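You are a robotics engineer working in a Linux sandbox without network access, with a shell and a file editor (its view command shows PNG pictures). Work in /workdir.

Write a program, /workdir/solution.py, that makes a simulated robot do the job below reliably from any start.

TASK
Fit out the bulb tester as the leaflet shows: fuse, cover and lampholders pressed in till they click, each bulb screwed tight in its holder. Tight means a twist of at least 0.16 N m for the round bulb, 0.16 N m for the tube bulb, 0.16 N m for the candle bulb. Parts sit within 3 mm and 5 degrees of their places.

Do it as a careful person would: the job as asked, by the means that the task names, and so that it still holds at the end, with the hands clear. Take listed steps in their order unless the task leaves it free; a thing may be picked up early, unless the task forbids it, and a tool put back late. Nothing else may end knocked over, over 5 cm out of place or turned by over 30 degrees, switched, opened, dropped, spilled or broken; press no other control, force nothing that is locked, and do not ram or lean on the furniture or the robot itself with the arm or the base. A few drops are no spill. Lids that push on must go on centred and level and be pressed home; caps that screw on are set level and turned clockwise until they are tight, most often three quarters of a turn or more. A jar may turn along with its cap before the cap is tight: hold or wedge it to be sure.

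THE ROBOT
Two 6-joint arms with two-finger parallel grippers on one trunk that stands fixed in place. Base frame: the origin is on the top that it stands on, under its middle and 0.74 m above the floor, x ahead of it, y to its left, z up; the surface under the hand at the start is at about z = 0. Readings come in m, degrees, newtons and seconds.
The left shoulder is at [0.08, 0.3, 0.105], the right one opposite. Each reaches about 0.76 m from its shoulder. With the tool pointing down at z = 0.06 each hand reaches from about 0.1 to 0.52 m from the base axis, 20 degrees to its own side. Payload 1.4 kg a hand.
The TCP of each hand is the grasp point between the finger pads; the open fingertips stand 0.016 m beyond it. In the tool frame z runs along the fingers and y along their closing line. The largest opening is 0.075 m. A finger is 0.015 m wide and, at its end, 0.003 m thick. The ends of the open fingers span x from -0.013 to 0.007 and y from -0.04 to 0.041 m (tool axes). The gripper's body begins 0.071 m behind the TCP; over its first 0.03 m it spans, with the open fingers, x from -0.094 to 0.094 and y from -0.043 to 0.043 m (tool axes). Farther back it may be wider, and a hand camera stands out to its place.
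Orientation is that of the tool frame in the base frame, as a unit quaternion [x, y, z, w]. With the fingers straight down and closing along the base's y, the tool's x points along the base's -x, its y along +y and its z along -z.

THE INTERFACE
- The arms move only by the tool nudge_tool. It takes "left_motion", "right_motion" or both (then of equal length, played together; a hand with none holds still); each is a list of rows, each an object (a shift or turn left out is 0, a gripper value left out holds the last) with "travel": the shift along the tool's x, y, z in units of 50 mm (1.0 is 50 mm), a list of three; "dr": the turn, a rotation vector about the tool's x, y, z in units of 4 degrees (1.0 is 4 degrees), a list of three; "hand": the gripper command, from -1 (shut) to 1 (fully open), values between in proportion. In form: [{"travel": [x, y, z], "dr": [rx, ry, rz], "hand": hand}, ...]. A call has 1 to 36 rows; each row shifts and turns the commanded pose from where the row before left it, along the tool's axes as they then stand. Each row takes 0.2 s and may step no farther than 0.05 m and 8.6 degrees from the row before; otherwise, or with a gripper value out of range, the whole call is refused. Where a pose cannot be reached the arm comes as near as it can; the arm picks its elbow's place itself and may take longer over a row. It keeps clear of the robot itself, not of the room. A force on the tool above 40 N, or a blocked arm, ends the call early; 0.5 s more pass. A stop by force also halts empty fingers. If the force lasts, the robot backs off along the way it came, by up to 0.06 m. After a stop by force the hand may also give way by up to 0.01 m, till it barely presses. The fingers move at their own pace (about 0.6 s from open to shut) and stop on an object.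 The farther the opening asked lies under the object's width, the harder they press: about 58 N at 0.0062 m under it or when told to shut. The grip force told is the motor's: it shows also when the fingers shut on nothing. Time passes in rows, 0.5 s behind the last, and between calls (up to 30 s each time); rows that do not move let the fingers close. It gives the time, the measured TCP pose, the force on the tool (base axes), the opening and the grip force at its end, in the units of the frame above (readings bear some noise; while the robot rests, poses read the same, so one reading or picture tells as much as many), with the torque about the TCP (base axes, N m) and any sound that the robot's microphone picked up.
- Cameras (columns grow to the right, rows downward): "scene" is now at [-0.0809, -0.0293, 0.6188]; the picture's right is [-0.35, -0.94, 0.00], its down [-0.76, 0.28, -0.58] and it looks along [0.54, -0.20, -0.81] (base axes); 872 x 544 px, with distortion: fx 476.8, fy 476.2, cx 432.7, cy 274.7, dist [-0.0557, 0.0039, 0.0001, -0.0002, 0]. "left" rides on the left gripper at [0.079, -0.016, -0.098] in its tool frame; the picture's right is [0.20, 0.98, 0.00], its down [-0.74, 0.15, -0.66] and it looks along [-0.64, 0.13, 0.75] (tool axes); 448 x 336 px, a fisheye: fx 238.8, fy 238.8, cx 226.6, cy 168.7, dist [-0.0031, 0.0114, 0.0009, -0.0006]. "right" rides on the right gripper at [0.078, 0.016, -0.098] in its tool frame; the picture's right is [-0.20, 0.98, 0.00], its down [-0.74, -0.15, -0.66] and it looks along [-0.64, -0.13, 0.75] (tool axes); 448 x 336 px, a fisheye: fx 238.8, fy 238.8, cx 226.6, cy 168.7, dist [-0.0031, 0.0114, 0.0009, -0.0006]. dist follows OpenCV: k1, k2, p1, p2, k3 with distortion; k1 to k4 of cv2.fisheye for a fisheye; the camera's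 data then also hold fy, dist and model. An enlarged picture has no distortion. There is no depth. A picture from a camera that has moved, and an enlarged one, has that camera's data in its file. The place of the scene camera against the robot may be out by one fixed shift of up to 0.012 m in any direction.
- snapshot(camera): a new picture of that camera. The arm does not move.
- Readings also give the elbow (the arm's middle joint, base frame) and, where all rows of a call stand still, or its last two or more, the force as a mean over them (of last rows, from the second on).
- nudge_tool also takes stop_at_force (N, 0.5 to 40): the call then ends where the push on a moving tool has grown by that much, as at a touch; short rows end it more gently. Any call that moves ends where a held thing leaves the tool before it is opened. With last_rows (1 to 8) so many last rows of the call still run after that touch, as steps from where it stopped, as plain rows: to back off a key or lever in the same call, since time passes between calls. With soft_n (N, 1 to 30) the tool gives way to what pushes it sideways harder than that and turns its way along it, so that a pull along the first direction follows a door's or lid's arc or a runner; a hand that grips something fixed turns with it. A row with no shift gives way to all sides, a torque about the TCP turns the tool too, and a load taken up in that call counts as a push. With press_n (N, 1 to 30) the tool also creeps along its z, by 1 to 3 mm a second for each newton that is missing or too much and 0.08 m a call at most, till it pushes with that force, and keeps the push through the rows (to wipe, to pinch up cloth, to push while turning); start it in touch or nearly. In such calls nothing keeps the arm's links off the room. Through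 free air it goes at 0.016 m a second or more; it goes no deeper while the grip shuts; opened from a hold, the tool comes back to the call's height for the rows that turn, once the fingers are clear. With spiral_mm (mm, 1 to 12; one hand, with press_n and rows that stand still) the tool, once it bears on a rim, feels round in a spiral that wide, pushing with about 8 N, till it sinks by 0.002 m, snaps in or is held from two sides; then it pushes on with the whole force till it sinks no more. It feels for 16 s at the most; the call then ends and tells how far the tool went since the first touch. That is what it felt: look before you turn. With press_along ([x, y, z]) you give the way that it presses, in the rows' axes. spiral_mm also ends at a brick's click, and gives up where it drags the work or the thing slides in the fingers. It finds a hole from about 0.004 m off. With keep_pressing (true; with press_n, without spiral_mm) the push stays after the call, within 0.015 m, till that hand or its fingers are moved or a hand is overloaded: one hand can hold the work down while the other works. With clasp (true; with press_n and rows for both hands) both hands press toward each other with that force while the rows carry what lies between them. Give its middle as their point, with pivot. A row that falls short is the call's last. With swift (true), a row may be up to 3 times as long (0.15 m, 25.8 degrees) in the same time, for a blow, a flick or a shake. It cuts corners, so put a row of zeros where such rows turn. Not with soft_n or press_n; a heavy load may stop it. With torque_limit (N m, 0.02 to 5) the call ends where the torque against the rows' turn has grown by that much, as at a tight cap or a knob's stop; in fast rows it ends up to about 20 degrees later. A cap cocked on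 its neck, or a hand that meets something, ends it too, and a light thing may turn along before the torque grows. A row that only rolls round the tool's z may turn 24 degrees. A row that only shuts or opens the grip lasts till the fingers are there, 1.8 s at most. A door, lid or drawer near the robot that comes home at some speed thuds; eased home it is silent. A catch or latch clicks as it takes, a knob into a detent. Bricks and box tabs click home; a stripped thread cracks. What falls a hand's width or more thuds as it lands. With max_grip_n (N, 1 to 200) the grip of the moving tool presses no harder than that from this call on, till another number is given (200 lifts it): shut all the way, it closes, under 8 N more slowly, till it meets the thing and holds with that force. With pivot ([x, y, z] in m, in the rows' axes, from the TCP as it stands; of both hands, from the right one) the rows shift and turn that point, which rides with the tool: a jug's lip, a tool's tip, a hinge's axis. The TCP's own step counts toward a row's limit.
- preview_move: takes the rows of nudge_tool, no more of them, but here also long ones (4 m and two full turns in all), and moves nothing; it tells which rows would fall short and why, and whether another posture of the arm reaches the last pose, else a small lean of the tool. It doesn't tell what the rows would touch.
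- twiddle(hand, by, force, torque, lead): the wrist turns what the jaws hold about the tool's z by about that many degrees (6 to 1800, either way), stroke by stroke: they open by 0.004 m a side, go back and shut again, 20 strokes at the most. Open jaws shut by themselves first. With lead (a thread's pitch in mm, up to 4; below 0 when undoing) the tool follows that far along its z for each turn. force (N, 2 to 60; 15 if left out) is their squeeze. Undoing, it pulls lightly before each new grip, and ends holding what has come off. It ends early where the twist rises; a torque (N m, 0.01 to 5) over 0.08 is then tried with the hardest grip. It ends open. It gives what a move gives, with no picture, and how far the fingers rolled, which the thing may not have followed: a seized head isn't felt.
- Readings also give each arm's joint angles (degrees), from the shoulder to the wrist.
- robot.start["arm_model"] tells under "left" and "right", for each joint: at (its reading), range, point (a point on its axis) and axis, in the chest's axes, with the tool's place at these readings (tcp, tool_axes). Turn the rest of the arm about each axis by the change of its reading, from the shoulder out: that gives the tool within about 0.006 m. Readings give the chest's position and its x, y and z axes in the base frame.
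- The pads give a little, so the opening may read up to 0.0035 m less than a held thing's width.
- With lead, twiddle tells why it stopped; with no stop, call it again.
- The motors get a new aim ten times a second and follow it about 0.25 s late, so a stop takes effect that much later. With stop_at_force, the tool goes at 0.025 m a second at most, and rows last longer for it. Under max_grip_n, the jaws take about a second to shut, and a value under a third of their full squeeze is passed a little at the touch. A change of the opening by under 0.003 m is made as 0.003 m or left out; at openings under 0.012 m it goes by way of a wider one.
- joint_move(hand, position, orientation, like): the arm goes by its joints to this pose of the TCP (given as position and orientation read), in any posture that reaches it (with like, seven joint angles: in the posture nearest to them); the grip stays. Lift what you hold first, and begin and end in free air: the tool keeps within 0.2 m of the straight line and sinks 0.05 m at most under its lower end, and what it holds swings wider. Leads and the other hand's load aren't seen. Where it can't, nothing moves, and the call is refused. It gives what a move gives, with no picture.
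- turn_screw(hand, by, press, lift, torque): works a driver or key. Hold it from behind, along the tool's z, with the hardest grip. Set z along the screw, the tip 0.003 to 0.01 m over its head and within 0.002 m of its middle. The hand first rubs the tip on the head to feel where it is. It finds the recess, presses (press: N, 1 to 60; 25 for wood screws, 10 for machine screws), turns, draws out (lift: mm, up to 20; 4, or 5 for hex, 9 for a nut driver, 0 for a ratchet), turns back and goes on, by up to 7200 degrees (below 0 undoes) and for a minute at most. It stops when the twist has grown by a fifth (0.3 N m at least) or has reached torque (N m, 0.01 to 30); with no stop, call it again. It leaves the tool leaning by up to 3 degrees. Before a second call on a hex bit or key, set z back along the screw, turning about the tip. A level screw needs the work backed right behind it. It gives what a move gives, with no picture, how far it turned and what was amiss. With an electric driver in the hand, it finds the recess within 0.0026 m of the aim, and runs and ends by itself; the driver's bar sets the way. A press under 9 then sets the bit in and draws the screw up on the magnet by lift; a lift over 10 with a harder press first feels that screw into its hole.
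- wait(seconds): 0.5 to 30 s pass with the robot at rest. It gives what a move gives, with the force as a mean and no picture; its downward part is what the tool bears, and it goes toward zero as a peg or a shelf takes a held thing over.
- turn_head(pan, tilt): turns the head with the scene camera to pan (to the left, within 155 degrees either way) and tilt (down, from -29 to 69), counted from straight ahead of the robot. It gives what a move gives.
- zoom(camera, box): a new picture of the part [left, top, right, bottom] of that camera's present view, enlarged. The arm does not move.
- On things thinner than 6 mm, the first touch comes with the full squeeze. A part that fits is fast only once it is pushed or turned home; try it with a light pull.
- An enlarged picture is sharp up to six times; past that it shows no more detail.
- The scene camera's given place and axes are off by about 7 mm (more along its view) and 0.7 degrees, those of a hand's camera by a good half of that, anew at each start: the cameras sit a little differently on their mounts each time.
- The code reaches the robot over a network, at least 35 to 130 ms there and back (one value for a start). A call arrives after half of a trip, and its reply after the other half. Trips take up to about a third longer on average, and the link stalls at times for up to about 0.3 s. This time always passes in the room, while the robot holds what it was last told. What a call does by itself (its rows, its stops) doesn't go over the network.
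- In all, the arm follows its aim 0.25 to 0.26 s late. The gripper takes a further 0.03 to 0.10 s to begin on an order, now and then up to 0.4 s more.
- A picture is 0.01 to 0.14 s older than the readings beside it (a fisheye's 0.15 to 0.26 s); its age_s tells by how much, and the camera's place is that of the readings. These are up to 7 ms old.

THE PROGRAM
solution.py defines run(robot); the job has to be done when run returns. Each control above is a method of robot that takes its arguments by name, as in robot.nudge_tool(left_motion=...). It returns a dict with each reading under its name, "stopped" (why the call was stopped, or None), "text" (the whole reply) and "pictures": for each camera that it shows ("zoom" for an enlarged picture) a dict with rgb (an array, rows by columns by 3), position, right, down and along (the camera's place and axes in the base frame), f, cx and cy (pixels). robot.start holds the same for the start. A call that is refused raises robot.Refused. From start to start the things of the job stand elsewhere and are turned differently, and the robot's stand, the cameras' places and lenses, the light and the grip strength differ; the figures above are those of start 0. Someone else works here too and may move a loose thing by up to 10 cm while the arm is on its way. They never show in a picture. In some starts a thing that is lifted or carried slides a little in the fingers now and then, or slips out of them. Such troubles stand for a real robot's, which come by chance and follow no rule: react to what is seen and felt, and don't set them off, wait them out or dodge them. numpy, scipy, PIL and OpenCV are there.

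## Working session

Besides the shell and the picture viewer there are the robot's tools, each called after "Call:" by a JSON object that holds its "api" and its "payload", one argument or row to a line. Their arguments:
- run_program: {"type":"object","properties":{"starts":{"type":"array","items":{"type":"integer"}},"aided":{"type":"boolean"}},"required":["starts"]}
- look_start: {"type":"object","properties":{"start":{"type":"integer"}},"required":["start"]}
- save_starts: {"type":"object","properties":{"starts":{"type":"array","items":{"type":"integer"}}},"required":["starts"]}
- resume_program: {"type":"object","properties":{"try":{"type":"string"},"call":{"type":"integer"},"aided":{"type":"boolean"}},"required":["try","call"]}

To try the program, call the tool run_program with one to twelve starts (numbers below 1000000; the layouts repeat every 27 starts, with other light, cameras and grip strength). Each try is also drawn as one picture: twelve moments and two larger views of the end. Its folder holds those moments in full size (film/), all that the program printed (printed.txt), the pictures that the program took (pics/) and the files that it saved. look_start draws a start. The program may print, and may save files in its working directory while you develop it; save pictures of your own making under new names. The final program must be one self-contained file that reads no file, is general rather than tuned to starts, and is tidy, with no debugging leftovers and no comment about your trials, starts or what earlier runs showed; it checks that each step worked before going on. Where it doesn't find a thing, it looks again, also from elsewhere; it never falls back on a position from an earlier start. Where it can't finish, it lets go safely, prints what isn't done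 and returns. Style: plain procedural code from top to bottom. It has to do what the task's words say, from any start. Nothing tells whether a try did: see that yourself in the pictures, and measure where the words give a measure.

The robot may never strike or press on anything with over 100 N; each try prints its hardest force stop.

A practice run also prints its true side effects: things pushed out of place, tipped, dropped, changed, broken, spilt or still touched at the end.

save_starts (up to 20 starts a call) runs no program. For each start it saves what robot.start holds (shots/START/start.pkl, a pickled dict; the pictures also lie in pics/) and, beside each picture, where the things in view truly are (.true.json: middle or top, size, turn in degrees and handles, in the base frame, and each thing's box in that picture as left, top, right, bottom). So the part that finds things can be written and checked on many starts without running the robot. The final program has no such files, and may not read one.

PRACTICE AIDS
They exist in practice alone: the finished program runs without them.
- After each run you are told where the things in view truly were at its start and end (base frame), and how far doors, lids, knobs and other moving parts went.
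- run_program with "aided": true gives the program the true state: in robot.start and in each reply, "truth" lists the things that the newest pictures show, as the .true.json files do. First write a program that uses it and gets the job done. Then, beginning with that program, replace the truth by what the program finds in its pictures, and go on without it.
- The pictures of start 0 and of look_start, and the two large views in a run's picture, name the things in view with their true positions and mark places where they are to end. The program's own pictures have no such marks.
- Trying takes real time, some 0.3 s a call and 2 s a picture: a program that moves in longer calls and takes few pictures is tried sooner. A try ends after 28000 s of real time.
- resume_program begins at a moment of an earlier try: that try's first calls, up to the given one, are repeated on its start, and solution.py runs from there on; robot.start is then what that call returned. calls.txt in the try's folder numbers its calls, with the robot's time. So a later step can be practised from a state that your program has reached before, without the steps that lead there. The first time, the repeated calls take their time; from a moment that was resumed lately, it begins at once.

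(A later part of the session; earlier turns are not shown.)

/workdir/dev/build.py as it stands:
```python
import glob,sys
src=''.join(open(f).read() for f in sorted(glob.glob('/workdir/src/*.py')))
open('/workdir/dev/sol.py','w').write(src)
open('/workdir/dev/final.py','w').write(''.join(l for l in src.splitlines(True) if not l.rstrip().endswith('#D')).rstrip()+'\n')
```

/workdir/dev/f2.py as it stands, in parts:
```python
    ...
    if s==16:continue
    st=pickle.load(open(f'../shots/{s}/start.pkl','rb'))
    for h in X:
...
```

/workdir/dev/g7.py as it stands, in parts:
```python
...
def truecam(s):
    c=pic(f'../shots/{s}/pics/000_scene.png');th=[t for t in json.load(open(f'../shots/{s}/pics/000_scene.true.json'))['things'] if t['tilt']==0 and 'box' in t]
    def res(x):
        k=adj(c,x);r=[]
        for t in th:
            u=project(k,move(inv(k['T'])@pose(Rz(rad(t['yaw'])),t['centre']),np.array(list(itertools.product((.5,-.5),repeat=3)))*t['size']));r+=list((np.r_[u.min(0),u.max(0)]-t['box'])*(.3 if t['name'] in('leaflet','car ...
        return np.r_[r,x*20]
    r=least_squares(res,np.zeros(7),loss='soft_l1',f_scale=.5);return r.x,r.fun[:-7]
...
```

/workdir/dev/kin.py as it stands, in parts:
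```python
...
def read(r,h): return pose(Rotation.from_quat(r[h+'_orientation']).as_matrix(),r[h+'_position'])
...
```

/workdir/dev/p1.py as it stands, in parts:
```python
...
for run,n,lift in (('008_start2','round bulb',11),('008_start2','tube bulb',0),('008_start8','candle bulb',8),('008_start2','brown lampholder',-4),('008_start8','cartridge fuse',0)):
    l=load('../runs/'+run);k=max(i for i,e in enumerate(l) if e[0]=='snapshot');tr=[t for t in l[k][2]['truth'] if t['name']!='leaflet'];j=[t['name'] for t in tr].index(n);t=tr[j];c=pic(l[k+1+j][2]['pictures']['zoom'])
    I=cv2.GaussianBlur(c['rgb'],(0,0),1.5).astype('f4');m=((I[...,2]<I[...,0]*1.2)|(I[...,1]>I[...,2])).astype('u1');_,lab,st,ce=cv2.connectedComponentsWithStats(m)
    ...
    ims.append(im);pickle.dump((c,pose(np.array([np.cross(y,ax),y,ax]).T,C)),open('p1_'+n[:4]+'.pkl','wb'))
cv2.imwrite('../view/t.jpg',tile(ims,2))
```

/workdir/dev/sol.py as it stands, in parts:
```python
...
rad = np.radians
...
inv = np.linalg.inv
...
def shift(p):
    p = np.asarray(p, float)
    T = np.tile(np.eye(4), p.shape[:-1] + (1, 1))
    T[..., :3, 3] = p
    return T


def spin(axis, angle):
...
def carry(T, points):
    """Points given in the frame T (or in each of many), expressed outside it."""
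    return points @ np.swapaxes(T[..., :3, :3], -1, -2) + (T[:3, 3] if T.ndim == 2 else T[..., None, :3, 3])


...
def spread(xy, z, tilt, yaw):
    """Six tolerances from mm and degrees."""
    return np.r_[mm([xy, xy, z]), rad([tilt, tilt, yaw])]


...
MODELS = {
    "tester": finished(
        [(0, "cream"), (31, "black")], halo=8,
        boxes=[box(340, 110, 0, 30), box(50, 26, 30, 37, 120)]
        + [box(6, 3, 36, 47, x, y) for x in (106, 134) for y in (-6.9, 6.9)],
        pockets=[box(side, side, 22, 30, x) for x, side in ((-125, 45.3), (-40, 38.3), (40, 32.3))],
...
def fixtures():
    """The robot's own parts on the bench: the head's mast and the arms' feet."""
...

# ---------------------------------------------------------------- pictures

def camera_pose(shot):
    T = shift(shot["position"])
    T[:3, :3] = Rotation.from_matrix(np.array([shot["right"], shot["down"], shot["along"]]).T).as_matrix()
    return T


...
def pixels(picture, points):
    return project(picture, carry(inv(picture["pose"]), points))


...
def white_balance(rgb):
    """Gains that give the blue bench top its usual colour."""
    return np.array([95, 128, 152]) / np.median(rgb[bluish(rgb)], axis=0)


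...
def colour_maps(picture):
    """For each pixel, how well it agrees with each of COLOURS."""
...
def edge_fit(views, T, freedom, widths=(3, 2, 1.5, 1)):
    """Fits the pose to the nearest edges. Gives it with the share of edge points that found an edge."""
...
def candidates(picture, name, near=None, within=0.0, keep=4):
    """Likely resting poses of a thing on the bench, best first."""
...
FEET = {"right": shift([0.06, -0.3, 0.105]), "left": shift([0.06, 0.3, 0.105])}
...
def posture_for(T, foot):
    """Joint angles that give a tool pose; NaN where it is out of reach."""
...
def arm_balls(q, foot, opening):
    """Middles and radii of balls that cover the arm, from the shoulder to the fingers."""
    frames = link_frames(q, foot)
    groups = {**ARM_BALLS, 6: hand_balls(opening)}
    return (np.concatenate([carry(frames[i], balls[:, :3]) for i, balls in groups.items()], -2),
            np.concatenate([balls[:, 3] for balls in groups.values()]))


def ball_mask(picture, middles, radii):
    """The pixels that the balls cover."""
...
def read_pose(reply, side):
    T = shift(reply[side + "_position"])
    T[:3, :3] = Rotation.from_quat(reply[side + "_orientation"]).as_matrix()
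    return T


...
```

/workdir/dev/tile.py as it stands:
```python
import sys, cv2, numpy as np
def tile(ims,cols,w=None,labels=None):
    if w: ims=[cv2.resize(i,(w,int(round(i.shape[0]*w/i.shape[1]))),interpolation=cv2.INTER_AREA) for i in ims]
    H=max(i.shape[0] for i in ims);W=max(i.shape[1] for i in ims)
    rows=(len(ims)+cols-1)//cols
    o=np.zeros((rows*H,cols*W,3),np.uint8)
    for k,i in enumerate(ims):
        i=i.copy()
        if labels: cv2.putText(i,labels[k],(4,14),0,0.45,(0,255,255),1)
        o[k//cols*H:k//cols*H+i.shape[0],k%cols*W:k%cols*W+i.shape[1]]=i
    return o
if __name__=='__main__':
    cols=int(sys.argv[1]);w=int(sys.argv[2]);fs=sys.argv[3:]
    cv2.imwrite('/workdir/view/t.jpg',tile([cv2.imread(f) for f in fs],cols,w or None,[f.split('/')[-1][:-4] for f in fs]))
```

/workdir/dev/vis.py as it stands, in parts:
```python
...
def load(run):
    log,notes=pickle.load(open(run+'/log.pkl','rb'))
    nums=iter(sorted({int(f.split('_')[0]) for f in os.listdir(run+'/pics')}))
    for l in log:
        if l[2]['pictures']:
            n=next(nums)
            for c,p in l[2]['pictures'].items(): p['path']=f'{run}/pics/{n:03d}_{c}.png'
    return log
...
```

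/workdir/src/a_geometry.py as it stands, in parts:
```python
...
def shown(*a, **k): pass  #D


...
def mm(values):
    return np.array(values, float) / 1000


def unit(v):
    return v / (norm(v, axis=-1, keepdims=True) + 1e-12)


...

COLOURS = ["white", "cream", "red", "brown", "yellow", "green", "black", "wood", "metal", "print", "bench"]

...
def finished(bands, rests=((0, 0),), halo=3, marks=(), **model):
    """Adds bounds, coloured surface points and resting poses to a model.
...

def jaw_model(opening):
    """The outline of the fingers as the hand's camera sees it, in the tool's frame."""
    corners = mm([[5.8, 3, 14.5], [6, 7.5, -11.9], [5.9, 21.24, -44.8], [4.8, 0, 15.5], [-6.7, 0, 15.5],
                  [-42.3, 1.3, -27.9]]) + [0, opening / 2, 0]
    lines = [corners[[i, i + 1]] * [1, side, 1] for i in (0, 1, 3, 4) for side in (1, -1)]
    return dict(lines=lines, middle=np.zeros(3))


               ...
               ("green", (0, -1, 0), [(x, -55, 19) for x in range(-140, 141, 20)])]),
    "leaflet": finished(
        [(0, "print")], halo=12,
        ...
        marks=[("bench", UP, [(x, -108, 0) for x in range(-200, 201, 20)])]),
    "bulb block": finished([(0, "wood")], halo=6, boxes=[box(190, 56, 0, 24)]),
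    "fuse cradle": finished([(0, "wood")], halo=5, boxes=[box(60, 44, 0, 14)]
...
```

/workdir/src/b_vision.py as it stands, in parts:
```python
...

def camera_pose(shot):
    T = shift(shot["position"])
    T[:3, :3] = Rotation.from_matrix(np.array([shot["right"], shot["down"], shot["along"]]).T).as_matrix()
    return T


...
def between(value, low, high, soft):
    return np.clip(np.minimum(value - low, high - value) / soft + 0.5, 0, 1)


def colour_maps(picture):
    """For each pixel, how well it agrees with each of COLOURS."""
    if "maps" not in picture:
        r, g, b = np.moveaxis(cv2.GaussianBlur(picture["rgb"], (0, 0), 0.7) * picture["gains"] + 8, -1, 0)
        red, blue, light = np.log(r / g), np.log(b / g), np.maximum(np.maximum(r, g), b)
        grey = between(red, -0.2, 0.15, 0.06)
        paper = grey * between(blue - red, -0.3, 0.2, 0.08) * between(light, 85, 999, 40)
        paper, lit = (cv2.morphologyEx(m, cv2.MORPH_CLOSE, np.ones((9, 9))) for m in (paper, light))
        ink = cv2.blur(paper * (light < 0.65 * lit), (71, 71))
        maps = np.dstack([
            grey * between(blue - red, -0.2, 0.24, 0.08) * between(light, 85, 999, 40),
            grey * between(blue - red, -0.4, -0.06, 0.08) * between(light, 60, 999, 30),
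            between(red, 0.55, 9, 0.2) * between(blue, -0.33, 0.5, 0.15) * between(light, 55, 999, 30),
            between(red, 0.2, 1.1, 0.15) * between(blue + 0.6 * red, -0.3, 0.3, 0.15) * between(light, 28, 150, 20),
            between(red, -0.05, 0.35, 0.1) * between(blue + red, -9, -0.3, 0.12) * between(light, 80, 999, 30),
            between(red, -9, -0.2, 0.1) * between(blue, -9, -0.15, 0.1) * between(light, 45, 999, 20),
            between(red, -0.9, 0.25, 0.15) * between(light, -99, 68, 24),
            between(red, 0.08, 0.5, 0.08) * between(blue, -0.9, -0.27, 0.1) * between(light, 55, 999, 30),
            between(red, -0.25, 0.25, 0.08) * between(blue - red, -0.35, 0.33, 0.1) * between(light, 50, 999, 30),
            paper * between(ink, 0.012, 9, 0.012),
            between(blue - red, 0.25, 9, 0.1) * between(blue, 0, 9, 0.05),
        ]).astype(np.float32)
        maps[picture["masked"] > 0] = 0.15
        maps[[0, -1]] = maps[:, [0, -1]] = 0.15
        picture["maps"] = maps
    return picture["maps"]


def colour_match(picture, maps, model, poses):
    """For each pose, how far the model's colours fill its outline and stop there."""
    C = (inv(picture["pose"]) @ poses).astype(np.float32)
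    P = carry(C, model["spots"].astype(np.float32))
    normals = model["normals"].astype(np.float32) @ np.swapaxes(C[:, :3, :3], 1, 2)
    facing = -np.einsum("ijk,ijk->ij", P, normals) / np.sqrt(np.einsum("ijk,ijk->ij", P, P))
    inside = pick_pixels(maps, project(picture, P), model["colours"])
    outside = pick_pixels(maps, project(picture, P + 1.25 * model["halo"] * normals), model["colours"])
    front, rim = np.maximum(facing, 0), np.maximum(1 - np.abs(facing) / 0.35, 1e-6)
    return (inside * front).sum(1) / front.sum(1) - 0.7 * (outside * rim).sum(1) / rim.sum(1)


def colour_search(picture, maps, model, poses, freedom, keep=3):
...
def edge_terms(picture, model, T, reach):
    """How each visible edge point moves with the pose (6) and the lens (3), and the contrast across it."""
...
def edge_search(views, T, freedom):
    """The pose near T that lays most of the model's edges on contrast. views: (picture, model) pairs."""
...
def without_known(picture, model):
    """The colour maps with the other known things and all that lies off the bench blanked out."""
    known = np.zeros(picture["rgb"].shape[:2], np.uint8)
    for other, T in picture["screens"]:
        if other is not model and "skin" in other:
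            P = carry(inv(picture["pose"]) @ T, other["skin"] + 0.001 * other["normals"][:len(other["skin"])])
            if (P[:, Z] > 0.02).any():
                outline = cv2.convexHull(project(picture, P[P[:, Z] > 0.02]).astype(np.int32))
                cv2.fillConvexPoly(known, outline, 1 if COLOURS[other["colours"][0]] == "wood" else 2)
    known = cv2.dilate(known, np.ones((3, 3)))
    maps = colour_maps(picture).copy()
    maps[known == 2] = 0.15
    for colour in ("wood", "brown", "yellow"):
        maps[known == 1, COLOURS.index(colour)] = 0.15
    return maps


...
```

Call:
{"api": "run_program", "payload": {
  "starts": [1,3,9,12,21,22],
  "aided": true
}}

```text
start 1: the program ran to its end; ended at 19 s after 11 calls; force stops 0; side effects: none; picture: runs/009_start1/film.png
truly, at the start (base frame, m): white lampholder middle [0.17, 0.028, 0.022], turned -130.0 degrees; round bulb middle [0.372, -0.554, 0.019], turned -106.0 degrees; black lampholder middle [0.18, 0.107, 0.022], turned 114.0 degrees; tube bulb middle [0.536, -0.475, 0.052], turned 88.0 degrees; brown lampholder middle [0.189, -0.055, 0.015], turned -93.0 degrees; candle bulb middle [0.332, -0.419, 0.017], turned 106.0 degrees; cartridge fuse middle [0.267, -0.307, 0.005], turned 133.0 degrees; fuse cover middle [0.211, -0.222, 0.014], turned 107.0 degrees; leaflet middle [0.507, 0.065, 0.133], turned -51.0 degrees; bulb block middle [0.492, -0.428, 0.012], turned -43.0 degrees; fuse cradle middle [0.566, -0.396, 0.012], turned -45.0 degrees
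truly, at the end (base frame, m): white lampholder middle [0.17, 0.028, 0.022], turned -130.0 degrees; round bulb middle [0.372, -0.554, 0.019], turned -106.0 degrees; black lampholder middle [0.18, 0.107, 0.022], turned 114.0 degrees; tube bulb middle [0.536, -0.475, 0.052], turned 88.0 degrees; brown lampholder middle [0.189, -0.055, 0.015], turned -93.0 degrees; candle bulb middle [0.332, -0.419, 0.017], turned 106.0 degrees; cartridge fuse middle [0.267, -0.307, 0.005], turned 133.0 degrees; fuse cover middle [0.211, -0.222, 0.014], turned 107.0 degrees; leaflet middle [0.492, 0.055, 0.133], turned -47.0 degrees

start 3: the program ran to its end; ended at 19 s after 11 calls; force stops 0; side effects: none; picture: runs/009_start3/film.png
truly, at the start (base frame, m): white lampholder middle [0.163, -0.132, 0.022], turned -95.0 degrees; round bulb middle [0.414, -0.422, 0.019], turned -96.0 degrees; black lampholder middle [0.217, 0.153, 0.022], turned -98.0 degrees; tube bulb middle [0.636, -0.525, 0.014], turned 6.0 degrees; brown lampholder middle [0.271, -0.216, 0.015], turned 3.0 degrees; candle bulb middle [0.349, -0.309, 0.017], turned -53.0 degrees; cartridge fuse middle [0.344, -0.186, 0.005], turned 85.0 degrees; fuse cover middle [0.122, -0.011, 0.014], turned 35.0 degrees; bulb block middle [0.509, -0.396, 0.012], turned -45.0 degrees; fuse cradle middle [0.566, -0.325, 0.012], turned -45.0 degrees; leaflet middle [0.547, -0.031, 0.133], turned -43.0 degrees
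truly, at the end (base frame, m): white lampholder middle [0.163, -0.132, 0.022], turned -95.0 degrees; round bulb middle [0.414, -0.422, 0.019], turned -96.0 degrees; black lampholder middle [0.217, 0.153, 0.022], turned -98.0 degrees; tube bulb middle [0.636, -0.525, 0.014], turned 6.0 degrees; brown lampholder middle [0.271, -0.216, 0.015], turned 3.0 degrees; candle bulb middle [0.349, -0.309, 0.017], turned -53.0 degrees; cartridge fuse middle [0.344, -0.186, 0.005], turned 85.0 degrees; fuse cover middle [0.122, -0.011, 0.014], turned 35.0 degrees

start 9: the program ran to its end; ended at 20 s after 11 calls; force stops 0; side effects: none; picture: runs/009_start9/film.png
truly, at the start (base frame, m): white lampholder middle [0.17, -0.234, 0.022], turned -133.0 degrees; round bulb middle [0.221, -0.759, 0.019], turned -97.0 degrees; black lampholder middle [0.206, -0.102, 0.022], turned 50.0 degrees; tube bulb middle [0.162, -0.36, 0.014], turned -148.0 degrees; brown lampholder middle [0.365, 0.169, 0.015], turned -46.0 degrees; candle bulb middle [0.247, -0.22, 0.017], turned -111.0 degrees; fuse cover middle [0.486, -0.148, 0.014], turned -8.0 degrees; leaflet middle [0.528, -0.406, 0.133], turned -90.0 degrees; fuse cradle middle [0.375, -0.537, 0.012], turned -67.0 degrees; bulb block middle [0.23, -0.59, 0.012], turned -90.0 degrees
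truly, at the end (base frame, m): white lampholder middle [0.17, -0.234, 0.022], turned -133.0 degrees; round bulb middle [0.221, -0.759, 0.019], turned -97.0 degrees; black lampholder middle [0.206, -0.102, 0.022], turned 50.0 degrees; tube bulb middle [0.162, -0.36, 0.014], turned -148.0 degrees; brown lampholder middle [0.365, 0.169, 0.015], turned -46.0 degrees; candle bulb middle [0.247, -0.22, 0.017], turned -111.0 degrees; cartridge fuse middle [0.356, -0.497, 0.005], turned 8.0 degrees; fuse cover middle [0.486, -0.148, 0.014], turned -8.0 degrees; bulb block middle [0.23, -0.59, 0.012], turned -90.0 degrees

start 12: the program ran to its end; ended at 19 s after 11 calls; force stops 0; side effects: none; picture: runs/009_start12/film.png
truly, at the start (base frame, m): white lampholder middle [0.233, -0.331, 0.022], turned 29.0 degrees; round bulb middle [0.471, -0.212, 0.019], turned -82.0 degrees; black lampholder middle [0.241, -0.241, 0.022], turned -5.0 degrees; tube bulb middle [0.398, -0.288, 0.014], turned -70.0 degrees; brown lampholder middle [0.067, -0.145, 0.015], turned -18.0 degrees; candle bulb middle [0.585, -0.286, 0.017], turned -100.0 degrees; cartridge fuse middle [0.681, -0.137, 0.005], turned -99.0 degrees; leaflet middle [0.402, 0.154, 0.133], turned 13.0 degrees; bulb block middle [0.64, -0.22, 0.012], turned 0.0 degrees; fuse cradle middle [0.63, -0.13, 0.012], turned 0.0 degrees
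truly, at the end (base frame, m): white lampholder middle [0.233, -0.331, 0.022], turned 29.0 degrees; round bulb middle [0.471, -0.212, 0.019], turned -82.0 degrees; black lampholder middle [0.241, -0.241, 0.022], turned -5.0 degrees; tube bulb middle [0.398, -0.288, 0.014], turned -70.0 degrees; brown lampholder middle [0.067, -0.145, 0.015], turned -18.0 degrees; candle bulb middle [0.585, -0.286, 0.017], turned -100.0 degrees; cartridge fuse middle [0.681, -0.137, 0.005], turned -99.0 degrees; fuse cover middle [0.151, -0.366, 0.014], turned -153.0 degrees; leaflet middle [0.402, 0.154, 0.133], turned 13.0 degrees

start 21: the program ran to its end; ended at 20 s after 11 calls; force stops 0; side effects: none; picture: runs/009_start21/film.png
truly, at the start (base frame, m): white lampholder middle [0.189, 0.124, 0.022], turned -153.0 degrees; round bulb middle [0.624, -0.26, 0.019], turned -31.0 degrees; black lampholder middle [0.253, 0.008, 0.022], turned -46.0 degrees; tube bulb middle [0.305, -0.381, 0.014], turned -167.0 degrees; brown lampholder middle [0.182, -0.2, 0.015], turned 80.0 degrees; candle bulb middle [0.331, -0.272, 0.017], turned -131.0 degrees; fuse cover middle [0.231, -0.316, 0.014], turned -120.0 degrees; fuse cradle middle [0.566, -0.396, 0.012], turned -45.0 degrees; bulb block middle [0.509, -0.467, 0.012], turned -45.0 degrees; leaflet middle [0.675, -0.009, 0.133], turned -55.0 degrees
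truly, at the end (base frame, m): white lampholder middle [0.189, 0.124, 0.022], turned -153.0 degrees; round bulb middle [0.624, -0.26, 0.019], turned -31.0 degrees; black lampholder middle [0.253, 0.008, 0.022], turned -46.0 degrees; tube bulb middle [0.305, -0.381, 0.014], turned -167.0 degrees; brown lampholder middle [0.182, -0.2, 0.015], turned 80.0 degrees; candle bulb middle [0.331, -0.272, 0.017], turned -131.0 degrees; cartridge fuse middle [0.626, -0.567, 0.005], turned -9.0 degrees; fuse cover middle [0.231, -0.316, 0.014], turned -120.0 degrees

start 22: the program ran to its end; ended at 19 s after 11 calls; force stops 0; side effects: none; picture: runs/009_start22/film.png
truly, at the start (base frame, m): white lampholder middle [0.165, -0.256, 0.022], turned 78.0 degrees; round bulb middle [0.302, -0.502, 0.019], turned -73.0 degrees; black lampholder middle [0.157, -0.164, 0.022], turned 118.0 degrees; tube bulb middle [0.327, -0.368, 0.014], turned -42.0 degrees; brown lampholder middle [0.119, 0.05, 0.015], turned -160.0 degrees; candle bulb middle [0.682, -0.264, 0.017], turned 47.0 degrees; cartridge fuse middle [0.58, -0.425, 0.013], turned -54.0 degrees; fuse cover middle [0.075, -0.089, 0.014], turned 95.0 degrees; fuse cradle middle [0.558, -0.389, 0.012], turned -53.0 degrees; bulb block middle [0.509, -0.467, 0.012], turned -45.0 degrees; leaflet middle [0.54, 0.069, 0.133], turned -55.0 degrees
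truly, at the end (base frame, m): white lampholder middle [0.165, -0.256, 0.022], turned 78.0 degrees; round bulb middle [0.302, -0.502, 0.019], turned -73.0 degrees; black lampholder middle [0.157, -0.164, 0.022], turned 118.0 degrees; tube bulb middle [0.327, -0.368, 0.014], turned -42.0 degrees; brown lampholder middle [0.119, 0.05, 0.015], turned -160.0 degrees; candle bulb middle [0.682, -0.264, 0.017], turned 47.0 degrees; cartridge fuse middle [0.58, -0.425, 0.013], turned -54.0 degrees; fuse cover middle [0.075, -0.089, 0.014], turned 95.0 degrees; leaflet middle [0.54, 0.069, 0.133], turned -55.0 degrees
```

```bash
cd /workdir/dev; export OMP_NUM_THREADS=1; cat > t1.py <<'E'
import sys,pickle,json,time
from sol import *
from tile import tile
np.set_printoptions(precision=1,suppress=True,linewidth=200)
ims=[];FX=fixtures()
for s in map(int,sys.argv[1:]):
    st=pickle.load(open(f'../shots/{s}/start.pkl','rb'));tr={t['name']:t for t in json.load(open(f'../shots/{s}/pics/000_scene.true.json'))['things']}
    p=st['pictures']['scene'];p.update(pose=camera_pose(p),gains=white_balance(p['rgb']),screens=list(FX))
    B=[arm_balls(posture_for(read_pose(st,h),FEET[h]),FEET[h],.075) for h in FEET]
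    p['masked']=ball_mask(p,np.vstack([b[0] for b in B]),np.concatenate([b[1] for b in B])+.004)
    im=p['rgb'][...,::-1].copy();cv2.drawContours(im,cv2.findContours(p['masked'],1,1)[0],-1,(255,0,255));out=f'{s} ';t0=time.time()
    for m,T in FX:
        for u in pixels(p,carry(T,m['skin'])):cv2.circle(im,tuple((u*16).astype(int)),10,(0,255,255),-1,16,4)
    for n in ['tester','leaflet']:
        c=candidates(p,n,keep=3)
        if not c: continue
        sc,T=c[0];f=edge_fit([(p,MODELS[n])],T,spread(10,10 if n=='tester' else 3,.5,5));T=f['pose']
        e=(carry(T,MODELS[n]['middle'])-tr[n]['centre'])[:2]*1000 if n in tr else T[:2,3]*1000
        y=np.degrees(np.arctan2(T[1,0],T[0,0]))-(tr[n]['yaw'] if n in tr else 0)
        if n=='tester':
            T0=shift(T[:3,3]*[1,1,0])@spin(Z,np.arctan2(T[1,0],T[0,0]));p['pose']=T0@inv(T)@p['pose'];T=T0
        out+=f'| {n[:3]} {sc:.2f} {c[1][0]:.2f} {f["share"]:.1f} {e.round()} {y:.0f} '
        p['screens'].append((MODELS[n],T))
        for u in p['drawn']:cv2.circle(im,tuple((u*16).astype(int)),10,(0,0,255),-1,16,4)
    print(out,'%.0fs'%(time.time()-t0));m=colour_maps(p)[...,[10,9,9]];ims+=[im,(m*255).astype('u1')]
cv2.imwrite('../view/t.jpg',tile(ims[:6],2,700))
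E
python3 t1.py 2 9 12 0 1 3 4 5 6 7 8 10 11 13 14 15 17 18 19 20 21 22 23 24 25 26
```

```text
2 | tes 0.91 0.60 0.9 [ 309. -110.] -45 | lea 0.54 0.54 0.3 [-118.   88.] -66  1s
9 | tes 0.64 0.59 0.3 [ 341. -247.] 90 | lea 0.56 0.45 0.2 [122.  92.] 260  1s
12 | tes 0.47 0.36 0.3 [363. 175.] -164 | lea 0.57 0.54 0.4 [136. -11.] 24  1s
0 | tes 0.84 0.64 0.7 [ 343. -191.] -91 | lea 0.80 0.70 0.3 [-21.  30.] 2  1s
1 | tes 0.79 0.63 0.9 [ 378. -196.] -45 | lea 0.85 0.71 0.5 [-24.  -2.] -2  1s
3 | tes 0.84 0.73 0.7 [ 385. -117.] -45 | lea 0.65 0.60 0.3 [-145.   35.] -92  1s
4 | tes 0.84 0.66 0.9 [ 379. -106.] -45 | lea 0.63 0.58 0.3 [ 13. -12.] 26  1s
5 | tes 0.87 0.71 0.8 [ 336. -197.] -90 | lea 0.49 0.47 0.4 [-66. 141.] 0  1s
6 | tes 0.83 0.63 0.9 [ 377. -189.] -45 | lea 0.86 0.73 0.7 [-23.   1.] -0  1s
7 | tes 0.75 0.60 0.9 [ 420. -144.] -45 | lea 0.78 0.70 0.4 [-11.  -5.] 4  1s
8 | tes 0.73 0.72 0.6 [ 371. -108.] 135 | lea 0.82 0.80 0.2 [ 49. -45.] 13  1s
10 | tes 0.84 0.65 0.9 [ 383. -193.] -46 | lea 0.87 0.75 0.5 [-15.   5.] -1  1s
11 | tes 0.91 0.74 0.9 [ 387. -104.] -45 | lea 0.86 0.77 0.8 [-9. 19.] 0  1s
13 | tes 0.81 0.70 0.9 [ 381. -179.] -44 | lea 0.88 0.76 0.2 [-10. -34.] 11  1s
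14 | tes 0.89 0.66 0.9 [ 389. -176.] -45 | lea 0.69 0.63 0.2 [ 67. -29.] -9  1s
15 | tes 0.89 0.73 0.9 [ 416. -147.] -46 | lea 0.85 0.75 0.4 [-21.  11.] -4  1s
17 | tes 0.87 0.72 0.9 [345. -84.] -46 | lea 0.85 0.73 0.4 [-36. -28.] 12  1s
18 | tes 0.90 0.74 0.9 [ 387. -105.] -44 | lea 0.81 0.74 0.7 [-29.  19.] 1  1s
19 | tes 0.83 0.63 0.8 [ 374. -182.] -44 | lea 0.80 0.71 0.3 [-30.   1.] -2  1s
20 | tes 0.79 0.60 0.9 [356. -83.] -46 | lea 0.76 0.70 0.6 [-21.  -4.] 5  1s
21 | tes 0.82 0.72 0.6 [ 368. -183.] -44 | lea 0.89 0.78 0.7 [-36.  14.] 1  1s
22 | tes 0.81 0.74 0.9 [ 386. -196.] -46 | lea 0.74 0.74 0.8 [ -6. -11.] -1  1s
23 | tes 0.88 0.72 0.9 [ 371. -178.] -44 | lea 0.75 0.65 0.8 [-17.  -1.] 0  1s
24 | tes 0.85 0.73 0.9 [ 392. -191.] -44 | lea 0.69 0.69 0.5 [-80.  40.] 1  1s
25 | tes 0.74 0.67 0.4 [ 405. -195.] 133 | lea 0.88 0.78 0.7 [-10.  14.] 1  1s
26 | tes 0.91 0.73 0.9 [ 411. -146.] -46 | lea 0.85 0.76 0.3 [-18. -30.] 15  1s
```

View /workdir/view/t.jpg

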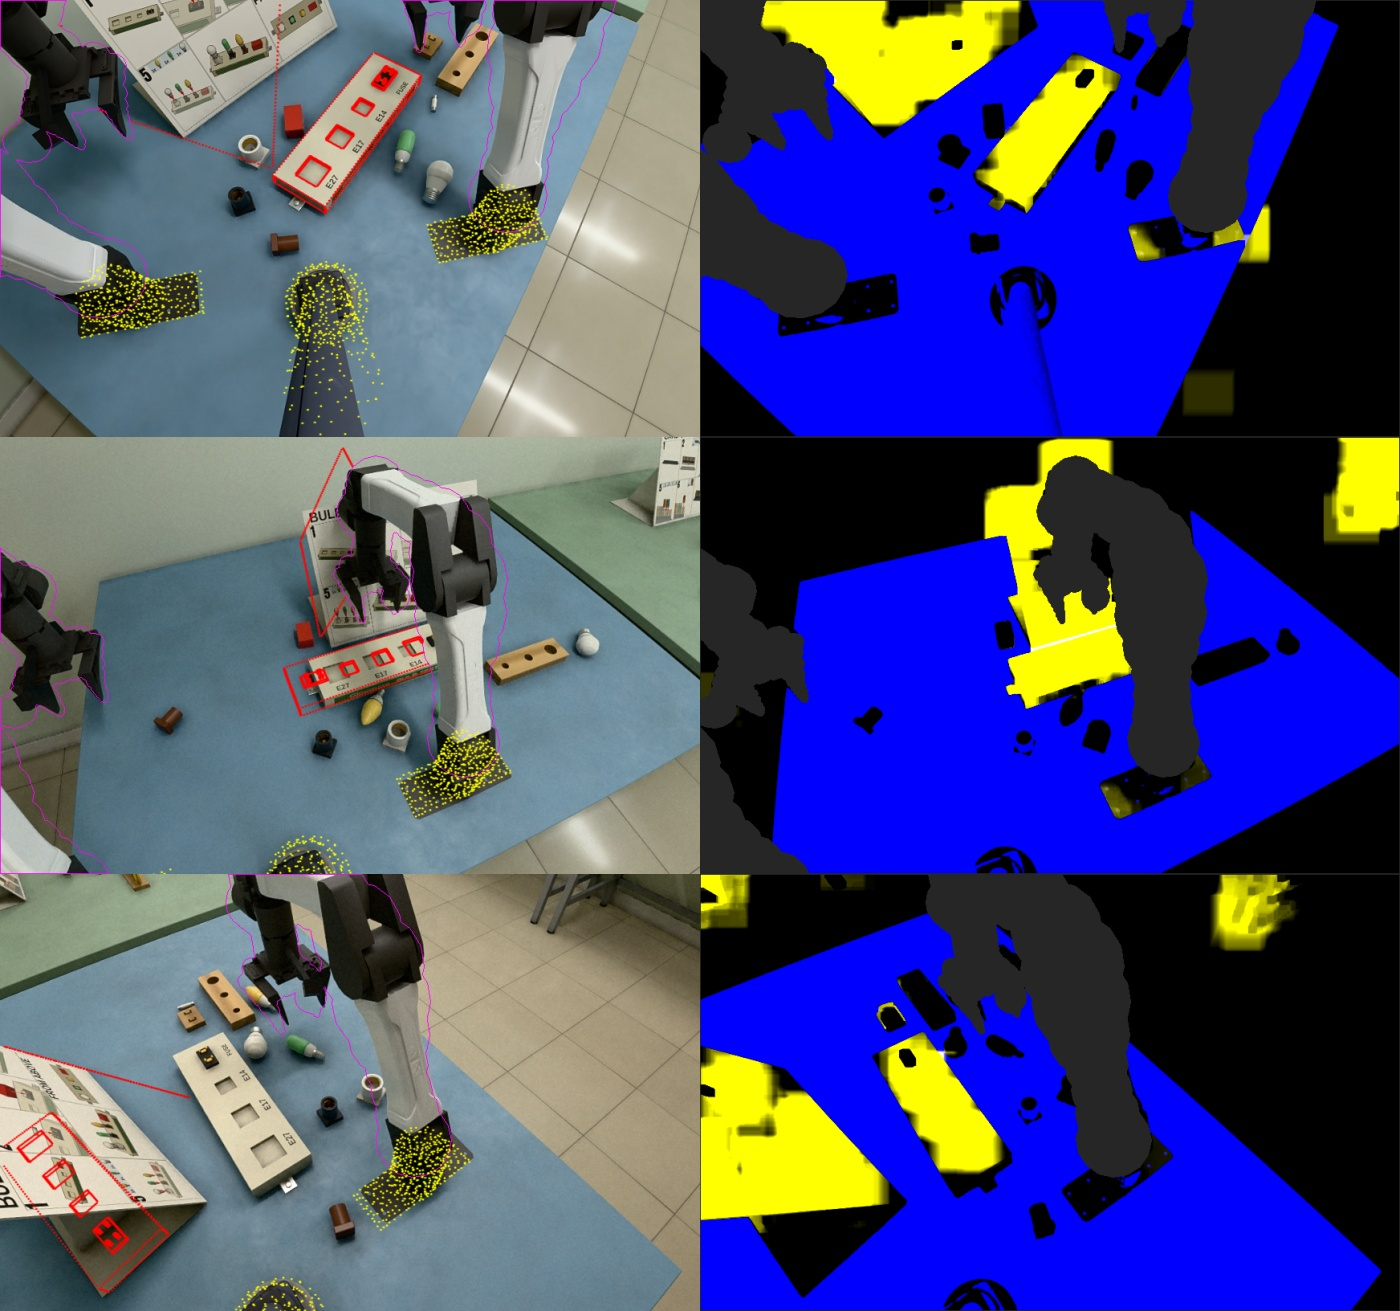

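```bash
cd /workdir; python3 - <<'E'
s=open('src/a_geometry.py').read()
s=s.replace('"cream"','"pale"').replace(', "print", "bench"]',', "print"]')
a=s.index('    "leaflet": finished(');b=s.index('    "bulb block"')
s=s[:a]+'    "leaflet": leaflet_model(),\n'+s[b:]
s=s.replace('''def jaw_model(''','''def leaflet_model():
    """A tent whose printed side faces -y. It is found by how much print that side covers."""
    sheet = mm([[-210, -96, 1], [210, -96, 1], [210, 32, 265], [-210, 32, 265]])
    spots = np.linspace(np.linspace(sheet[0], sheet[1], 22), np.linspace(sheet[3], sheet[2], 22), 16).reshape(-1, 3)
    model = finished([(0, "print")], halo=16, corners=np.vstack([sheet, sheet[:2] * [1, -1, 1]]),
                     lines=list(zip(sheet, np.roll(sheet, 1, 0))))
    return dict(model, spots=spots, colours=np.full(len(spots), COLOURS.index("print")), full_face=len(spots),
                normals=np.tile(unit(np.cross(sheet[1] - sheet[0], sheet[3] - sheet[0])), (len(spots), 1)))


def jaw_model(''')
open('src/a_geometry.py','w').write(s)
s=open('src/b_vision.py').read()
s=s.replace('''            between(blue - red, 0.25, 9, 0.1) * between(blue, 0, 9, 0.05),
''','')
s=s.replace('''        paper = grey * between(blue - red, -0.3, 0.2, 0.08) * between(light, 85, 999, 40)
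        paper, lit = (cv2.morphologyEx(m, cv2.MORPH_CLOSE, np.ones((9, 9))) for m in (paper, light))
        ink = cv2.blur(paper * (light < 0.65 * lit), (71, 71))
''','''        pale = between(red, -0.2, 0.18, 0.06) * between(blue - red, -0.4, 0.2, 0.08) * between(light, 75, 999, 30)
        paper, lit = (cv2.morphologyEx(m, cv2.MORPH_CLOSE, np.ones((9, 9))) for m in (pale, light))
        ink = cv2.blur(paper * (light < 0.65 * lit) * (picture["masked"] == 0), (71, 71))
''').replace('''            grey * between(blue - red, -0.4, -0.06, 0.08) * between(light, 60, 999, 30),
''','            pale,\n').replace('''        grey = between(red, -0.2, 0.15, 0.06)
''','').replace('grey * between','between(red, -0.2, 0.15, 0.06) * between').replace('0.012, 9, 0.012','0.008, 9, 0.008')
s=s.replace('''    front, rim = np.maximum(facing, 0), np.maximum(1 - np.abs(facing) / 0.35, 1e-6)
    return (inside * front).sum(1) / front.sum(1) - 0.7''','''    front, rim = np.maximum(facing, 0), np.maximum(1 - np.abs(facing) / 0.35, 1e-6)
    if "full_face" in model:
        return 2 * ((inside - UNSEEN - 0.05) * front).sum(1) / model["full_face"]
    return (inside * front).sum(1) / front.sum(1) - 0.7''')
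s=s.replace('] = 0.15','] = UNSEEN').replace('''def camera_pose''','''UNSEEN = 0.3


def camera_pose''',1)
s=s.replace('other["skin"] + 0.001 * other["normals"][:len(other["skin"])])','other["skin"])')
s+='''def best_fit(picture, name, guesses, freedom):
    """Fits each guessed pose to the edges and gives the fit that agrees best with the picture."""
    model = MODELS[name]
    maps, views = without_known(picture, model), [(picture, model)]
    fits = [edge_fit(views, edge_search(views, T, freedom), freedom) for T in guesses]
    for fit in fits:
        fit["match"] = colour_match(picture, maps, model, fit["pose"][None])[0]
    best = max(fits, key=lambda fit: fit["match"] + fit["share"], default=dict(match=0, share=0, count=0))
    if fits: edge_terms(picture, model, best["pose"], 1); shown(picture, "%s %.2f %.2f %d" % (name, best["match"], best["share"], best["count"]))  #D
    return best


'''
open('src/b_vision.py','w').write(s)
s=open('dev/t1.py').read()
s=s.replace("keep=3","keep=6").replace("sc,T=c[0];f=edge_fit([(p,MODELS[n])],T,spread(10,10 if n=='tester' else 3,.5,5));T=f['pose']","f=best_fit(p,n,[T for _,T in c],spread(10,5,.5,3) if n=='tester' else spread(15,3,.7,5));T=f['pose'];sc=f['match']").replace("{c[1][0]:.2f}","{c[0][0]:.2f}")
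open('dev/t1.py','w').write(s)
E
cd dev; export OMP_NUM_THREADS=1; python3 build.py; python3 t1.py 6 9 12 0 1 2 3 4 5 7 8 10 11 13 14 15 17 18 19 20 21 22 23 24 25 26
```

```text
6 | tes 0.85 0.87 0.8 [ 379. -189.] -45 | lea 0.86 0.93 0.8 [-10.  -1.] 2  2sTraceback (most recent call last):
  File "/workdir/dev/t1.py", line 25, in <module>
    print(out,'%.0fs'%(time.time()-t0));m=colour_maps(p)[...,[10,9,9]];ims+=[im,(m*255).astype('u1')]
                                          ~~~~~~~~~~~~~~^^^^^^^^^^^^^^
IndexError: index 10 is out of bounds for axis 2 with size 10
```

View /workdir/view/t.jpg

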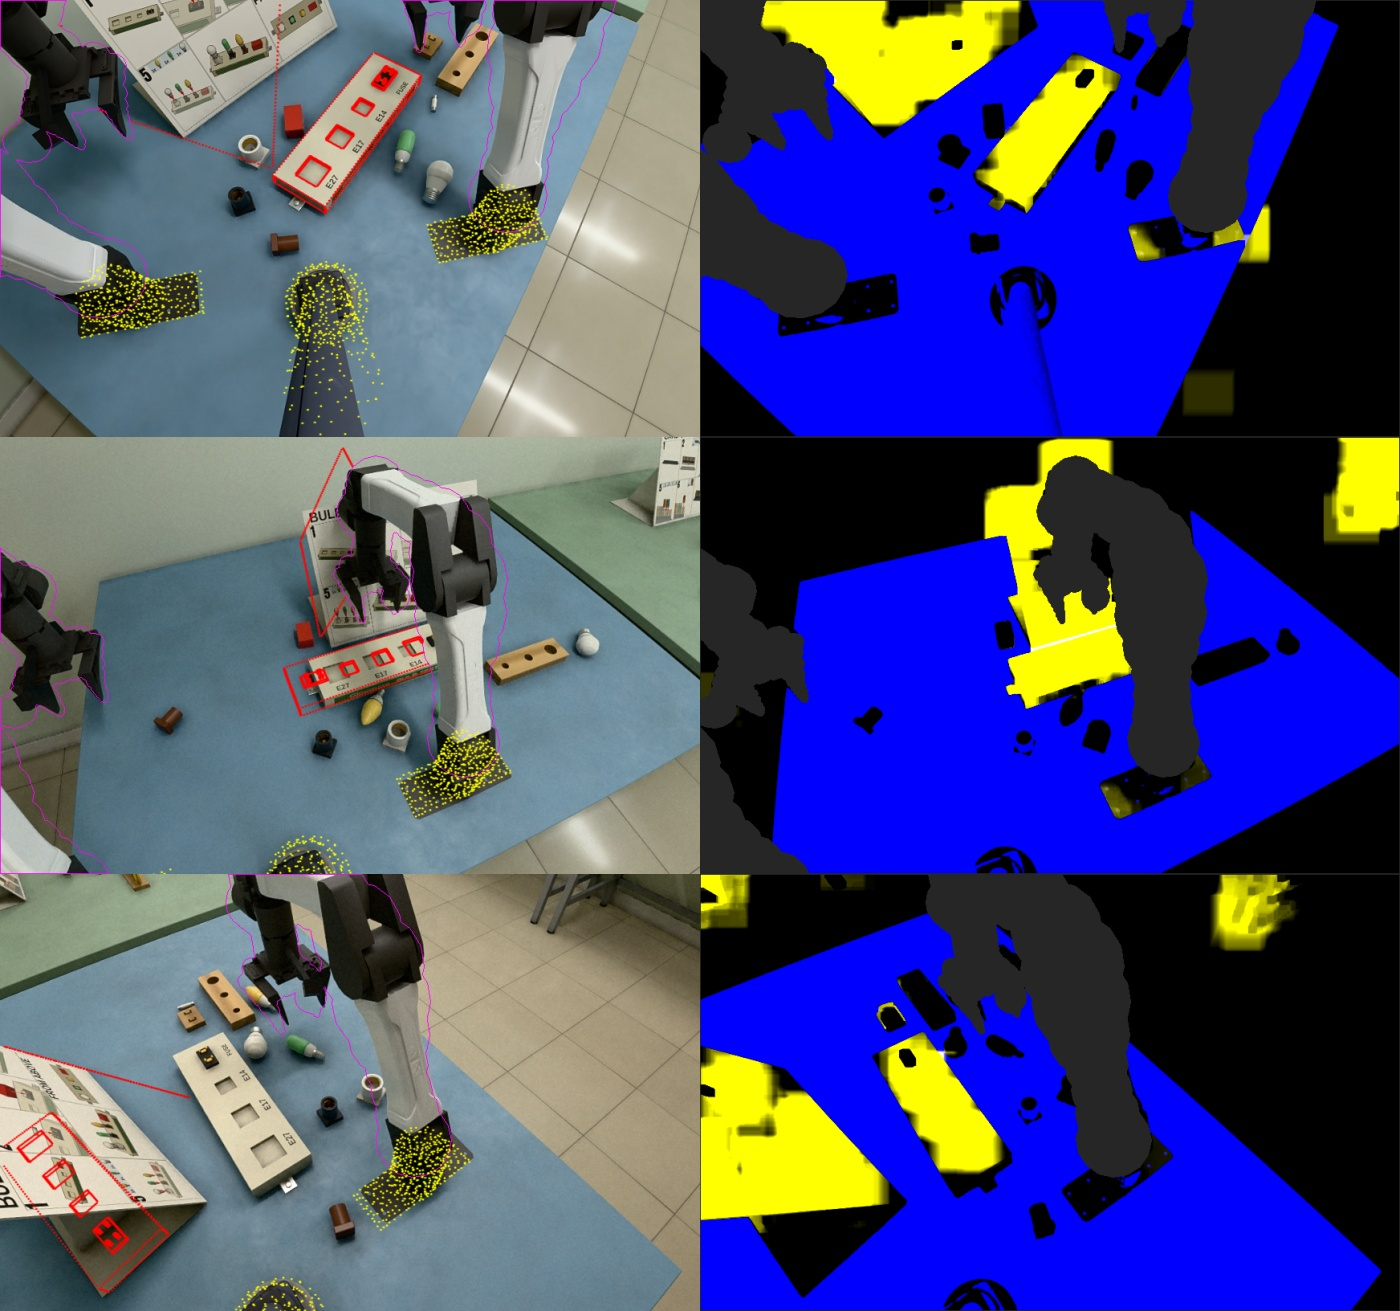

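```bash
cd /workdir/dev; export OMP_NUM_THREADS=1; sed -i 's/;m=colour_maps(p).*$/;ims+=[im]/; s/tile(ims\[:6\],2,700)/tile(ims[:4],2,700)/' t1.py; python3 t1.py 6 9 12 0 1 2 3 4 5 7 8 10 11 13 14 15 17 18 19 20 21 22 23 24 25 26
```

```text
6 | tes 0.85 0.87 0.8 [ 379. -189.] -45 | lea 0.86 0.93 0.8 [-10.  -1.] 2  2s
9 | tes 0.48 0.61 0.8 [ 331. -299.] -91 | lea 0.16 0.26 0.8 [-38.   7.] -2  2s
12 | tes 0.88 0.93 0.9 [ 351. -123.] -1 | lea 0.32 0.30 0.8 [ 7. 17.] -1  2s
0 | tes 0.78 0.75 0.8 [ 337. -191.] -91 | lea 0.89 0.90 0.7 [44. 11.] 0  2s
1 | tes 0.51 0.61 0.5 [ 318. -134.] -44 | lea 0.95 0.97 0.6 [28. 11.] -2  2s
2 | tes 0.90 0.95 0.9 [ 309. -110.] -45 | lea 0.44 0.44 0.9 [-12.  -1.] -0  2s
3 | tes 0.74 0.72 0.9 [ 378. -114.] -45 | lea 0.68 0.72 0.9 [-26.   8.] 3  2s
4 | tes 0.65 0.71 0.5 [ 413. -138.] -45 | lea 0.61 0.67 0.8 [-6.  9.] 3  2s
5 | tes 0.77 0.84 0.8 [ 336. -197.] -90 | lea 0.29 0.32 0.9 [-23.   9.] -1  2s
7 | tes 0.87 0.89 0.9 [ 420. -143.] -45 | lea 0.96 1.01 0.9 [ 5. 12.] 1  2s
8 | tes 0.86 0.90 0.9 [ 373. -108.] -46 | lea 1.05 1.06 0.6 [34. 23.] -3  2s
10 | tes 0.82 0.74 0.9 [ 382. -193.] -46 | lea 0.91 0.94 0.7 [35.  6.] -1  2s
11 | tes 0.74 0.67 0.6 [ 386. -104.] 135 | lea 1.04 1.17 0.8 [-9. 13.] 0  2s
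13 | tes 0.68 0.77 0.5 [ 420. -212.] -44 | lea 1.03 1.08 0.6 [45. 28.] -4  2s
14 | tes 0.88 0.89 0.9 [ 390. -176.] -45 | lea 0.68 0.67 0.6 [34. 34.] -0  2s
15 | tes 0.84 0.81 0.9 [ 415. -147.] -46 | lea 0.94 0.98 0.7 [38. 17.] -3  2s
17 | tes 0.84 0.90 0.9 [344. -84.] -45 | lea 0.96 0.99 0.7 [31. 10.] -2  2s
18 | tes 0.88 0.92 0.9 [ 387. -105.] -44 | lea 0.76 0.82 1.0 [-8. 15.] 2  2s
19 | tes 0.78 0.81 0.8 [ 376. -183.] -45 | lea 0.82 0.83 0.7 [17. 27.] 1  2s
20 | tes 0.90 0.92 0.9 [357. -84.] -46 | lea 0.87 0.93 0.8 [ 8. -5.] -1  2s
21 | tes 0.83 0.84 0.9 [ 372. -193.] -45 | lea 1.02 1.05 0.6 [22. 12.] -1  2s
22 | tes 0.68 0.77 0.5 [ 394. -194.] 132 | lea 0.79 0.88 0.9 [-3. -6.] -2  2s
23 | tes 0.87 0.89 0.9 [ 370. -177.] -44 | lea 0.64 0.65 1.0 [-22.  14.] 1  2s
24 | tes 0.83 0.85 0.9 [ 392. -192.] -45 | lea 0.64 0.70 0.8 [-10.   0.] 1  2s
25 | tes 0.87 0.91 0.9 [ 386. -187.] -45 | lea 1.14 1.18 0.6 [35. 11.] -1  2s
26 | tes 0.84 0.89 0.9 [ 411. -146.] -46 | lea 1.05 1.08 0.5 [25. 24.] -2  2s
```

```bash
cd /workdir/dev; export OMP_NUM_THREADS=1; cat > off.py <<'E'
import sys,pickle,json,time,os,glob
import sol
from sol import *
from tile import tile
np.set_printoptions(precision=2,suppress=True,linewidth=200)
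def load(run):
    run='/workdir/runs/'+run;log,notes=pickle.load(open(run+'/log.pkl','rb'))
    nums=iter(sorted({int(f.split('_')[0]) for f in os.listdir(run+'/pics')}))
    for l in log:
        if l[2]['pictures']:
            n=next(nums)
            for c,p in l[2]['pictures'].items(): p['path']=f'{run}/pics/{n:03d}_{c}.png'
    return log
def pic(l):
    p=dict(list(l[2]['pictures'].values())[0]);p['rgb']=cv2.imread(p['path'])[...,::-1].copy()
    p.update(pose=camera_pose(p),screens=[],masked=np.zeros(p['rgb'].shape[:2],'u1'),gains=white_balance(p['rgb']));return p
def draw(p):
    im=p['rgb'][...,::-1].copy()
    for u in p.get('drawn',[]):cv2.circle(im,tuple((u*16).astype(int)),10,(0,0,255),-1,16,4)
    return im
def show(ims,c,w):cv2.imwrite('/workdir/view/t.jpg',tile(ims,c,w))
E
cat > t2.py <<'E'
from off import *
ims=[]
for run in ['009_start3','009_start12','009_start22','009_start21']:
    log=load(run);S=[l for l in log if l[0]=='snapshot'];tr={t['name']:t for t in log[0][2]['truth']}
    p=pic(S[1]);L=tr['leaflet'];T=shift(np.array(L['centre'])*[1,1,0])@spin(Z,rad(L['yaw']))
    M=MODELS['leaflet'];F=spread(15,10,2,2);f=edge_fit([(p,M)],edge_search([(p,M)],edge_search([(p,M)],T,F),F/3),F)
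    print(run,f['share'],(carry(inv(T)@f['pose'],M['corners'][:4])*1000).round().tolist());ims.append(draw(p))
show(ims,2,700)
E
python3 t2.py
```

```text
009_start3 0.9802955665024631 [[-222.0, -114.0, 34.0], [198.0, -104.0, 27.0], [199.0, 45.0, 279.0], [-221.0, 35.0, 287.0]]
009_start12 1.0 [[-218.0, -102.0, 36.0], [202.0, -106.0, 35.0], [204.0, 43.0, 287.0], [-216.0, 47.0, 289.0]]
009_start22 0.9423076923076923 [[-206.0, -104.0, 38.0], [214.0, -99.0, 28.0], [219.0, 47.0, 283.0], [-201.0, 42.0, 293.0]]
009_start21 0.9508196721311475 [[-203.0, -109.0, 28.0], [217.0, -106.0, 34.0], [213.0, 41.0, 287.0], [-207.0, 38.0, 282.0]]
```

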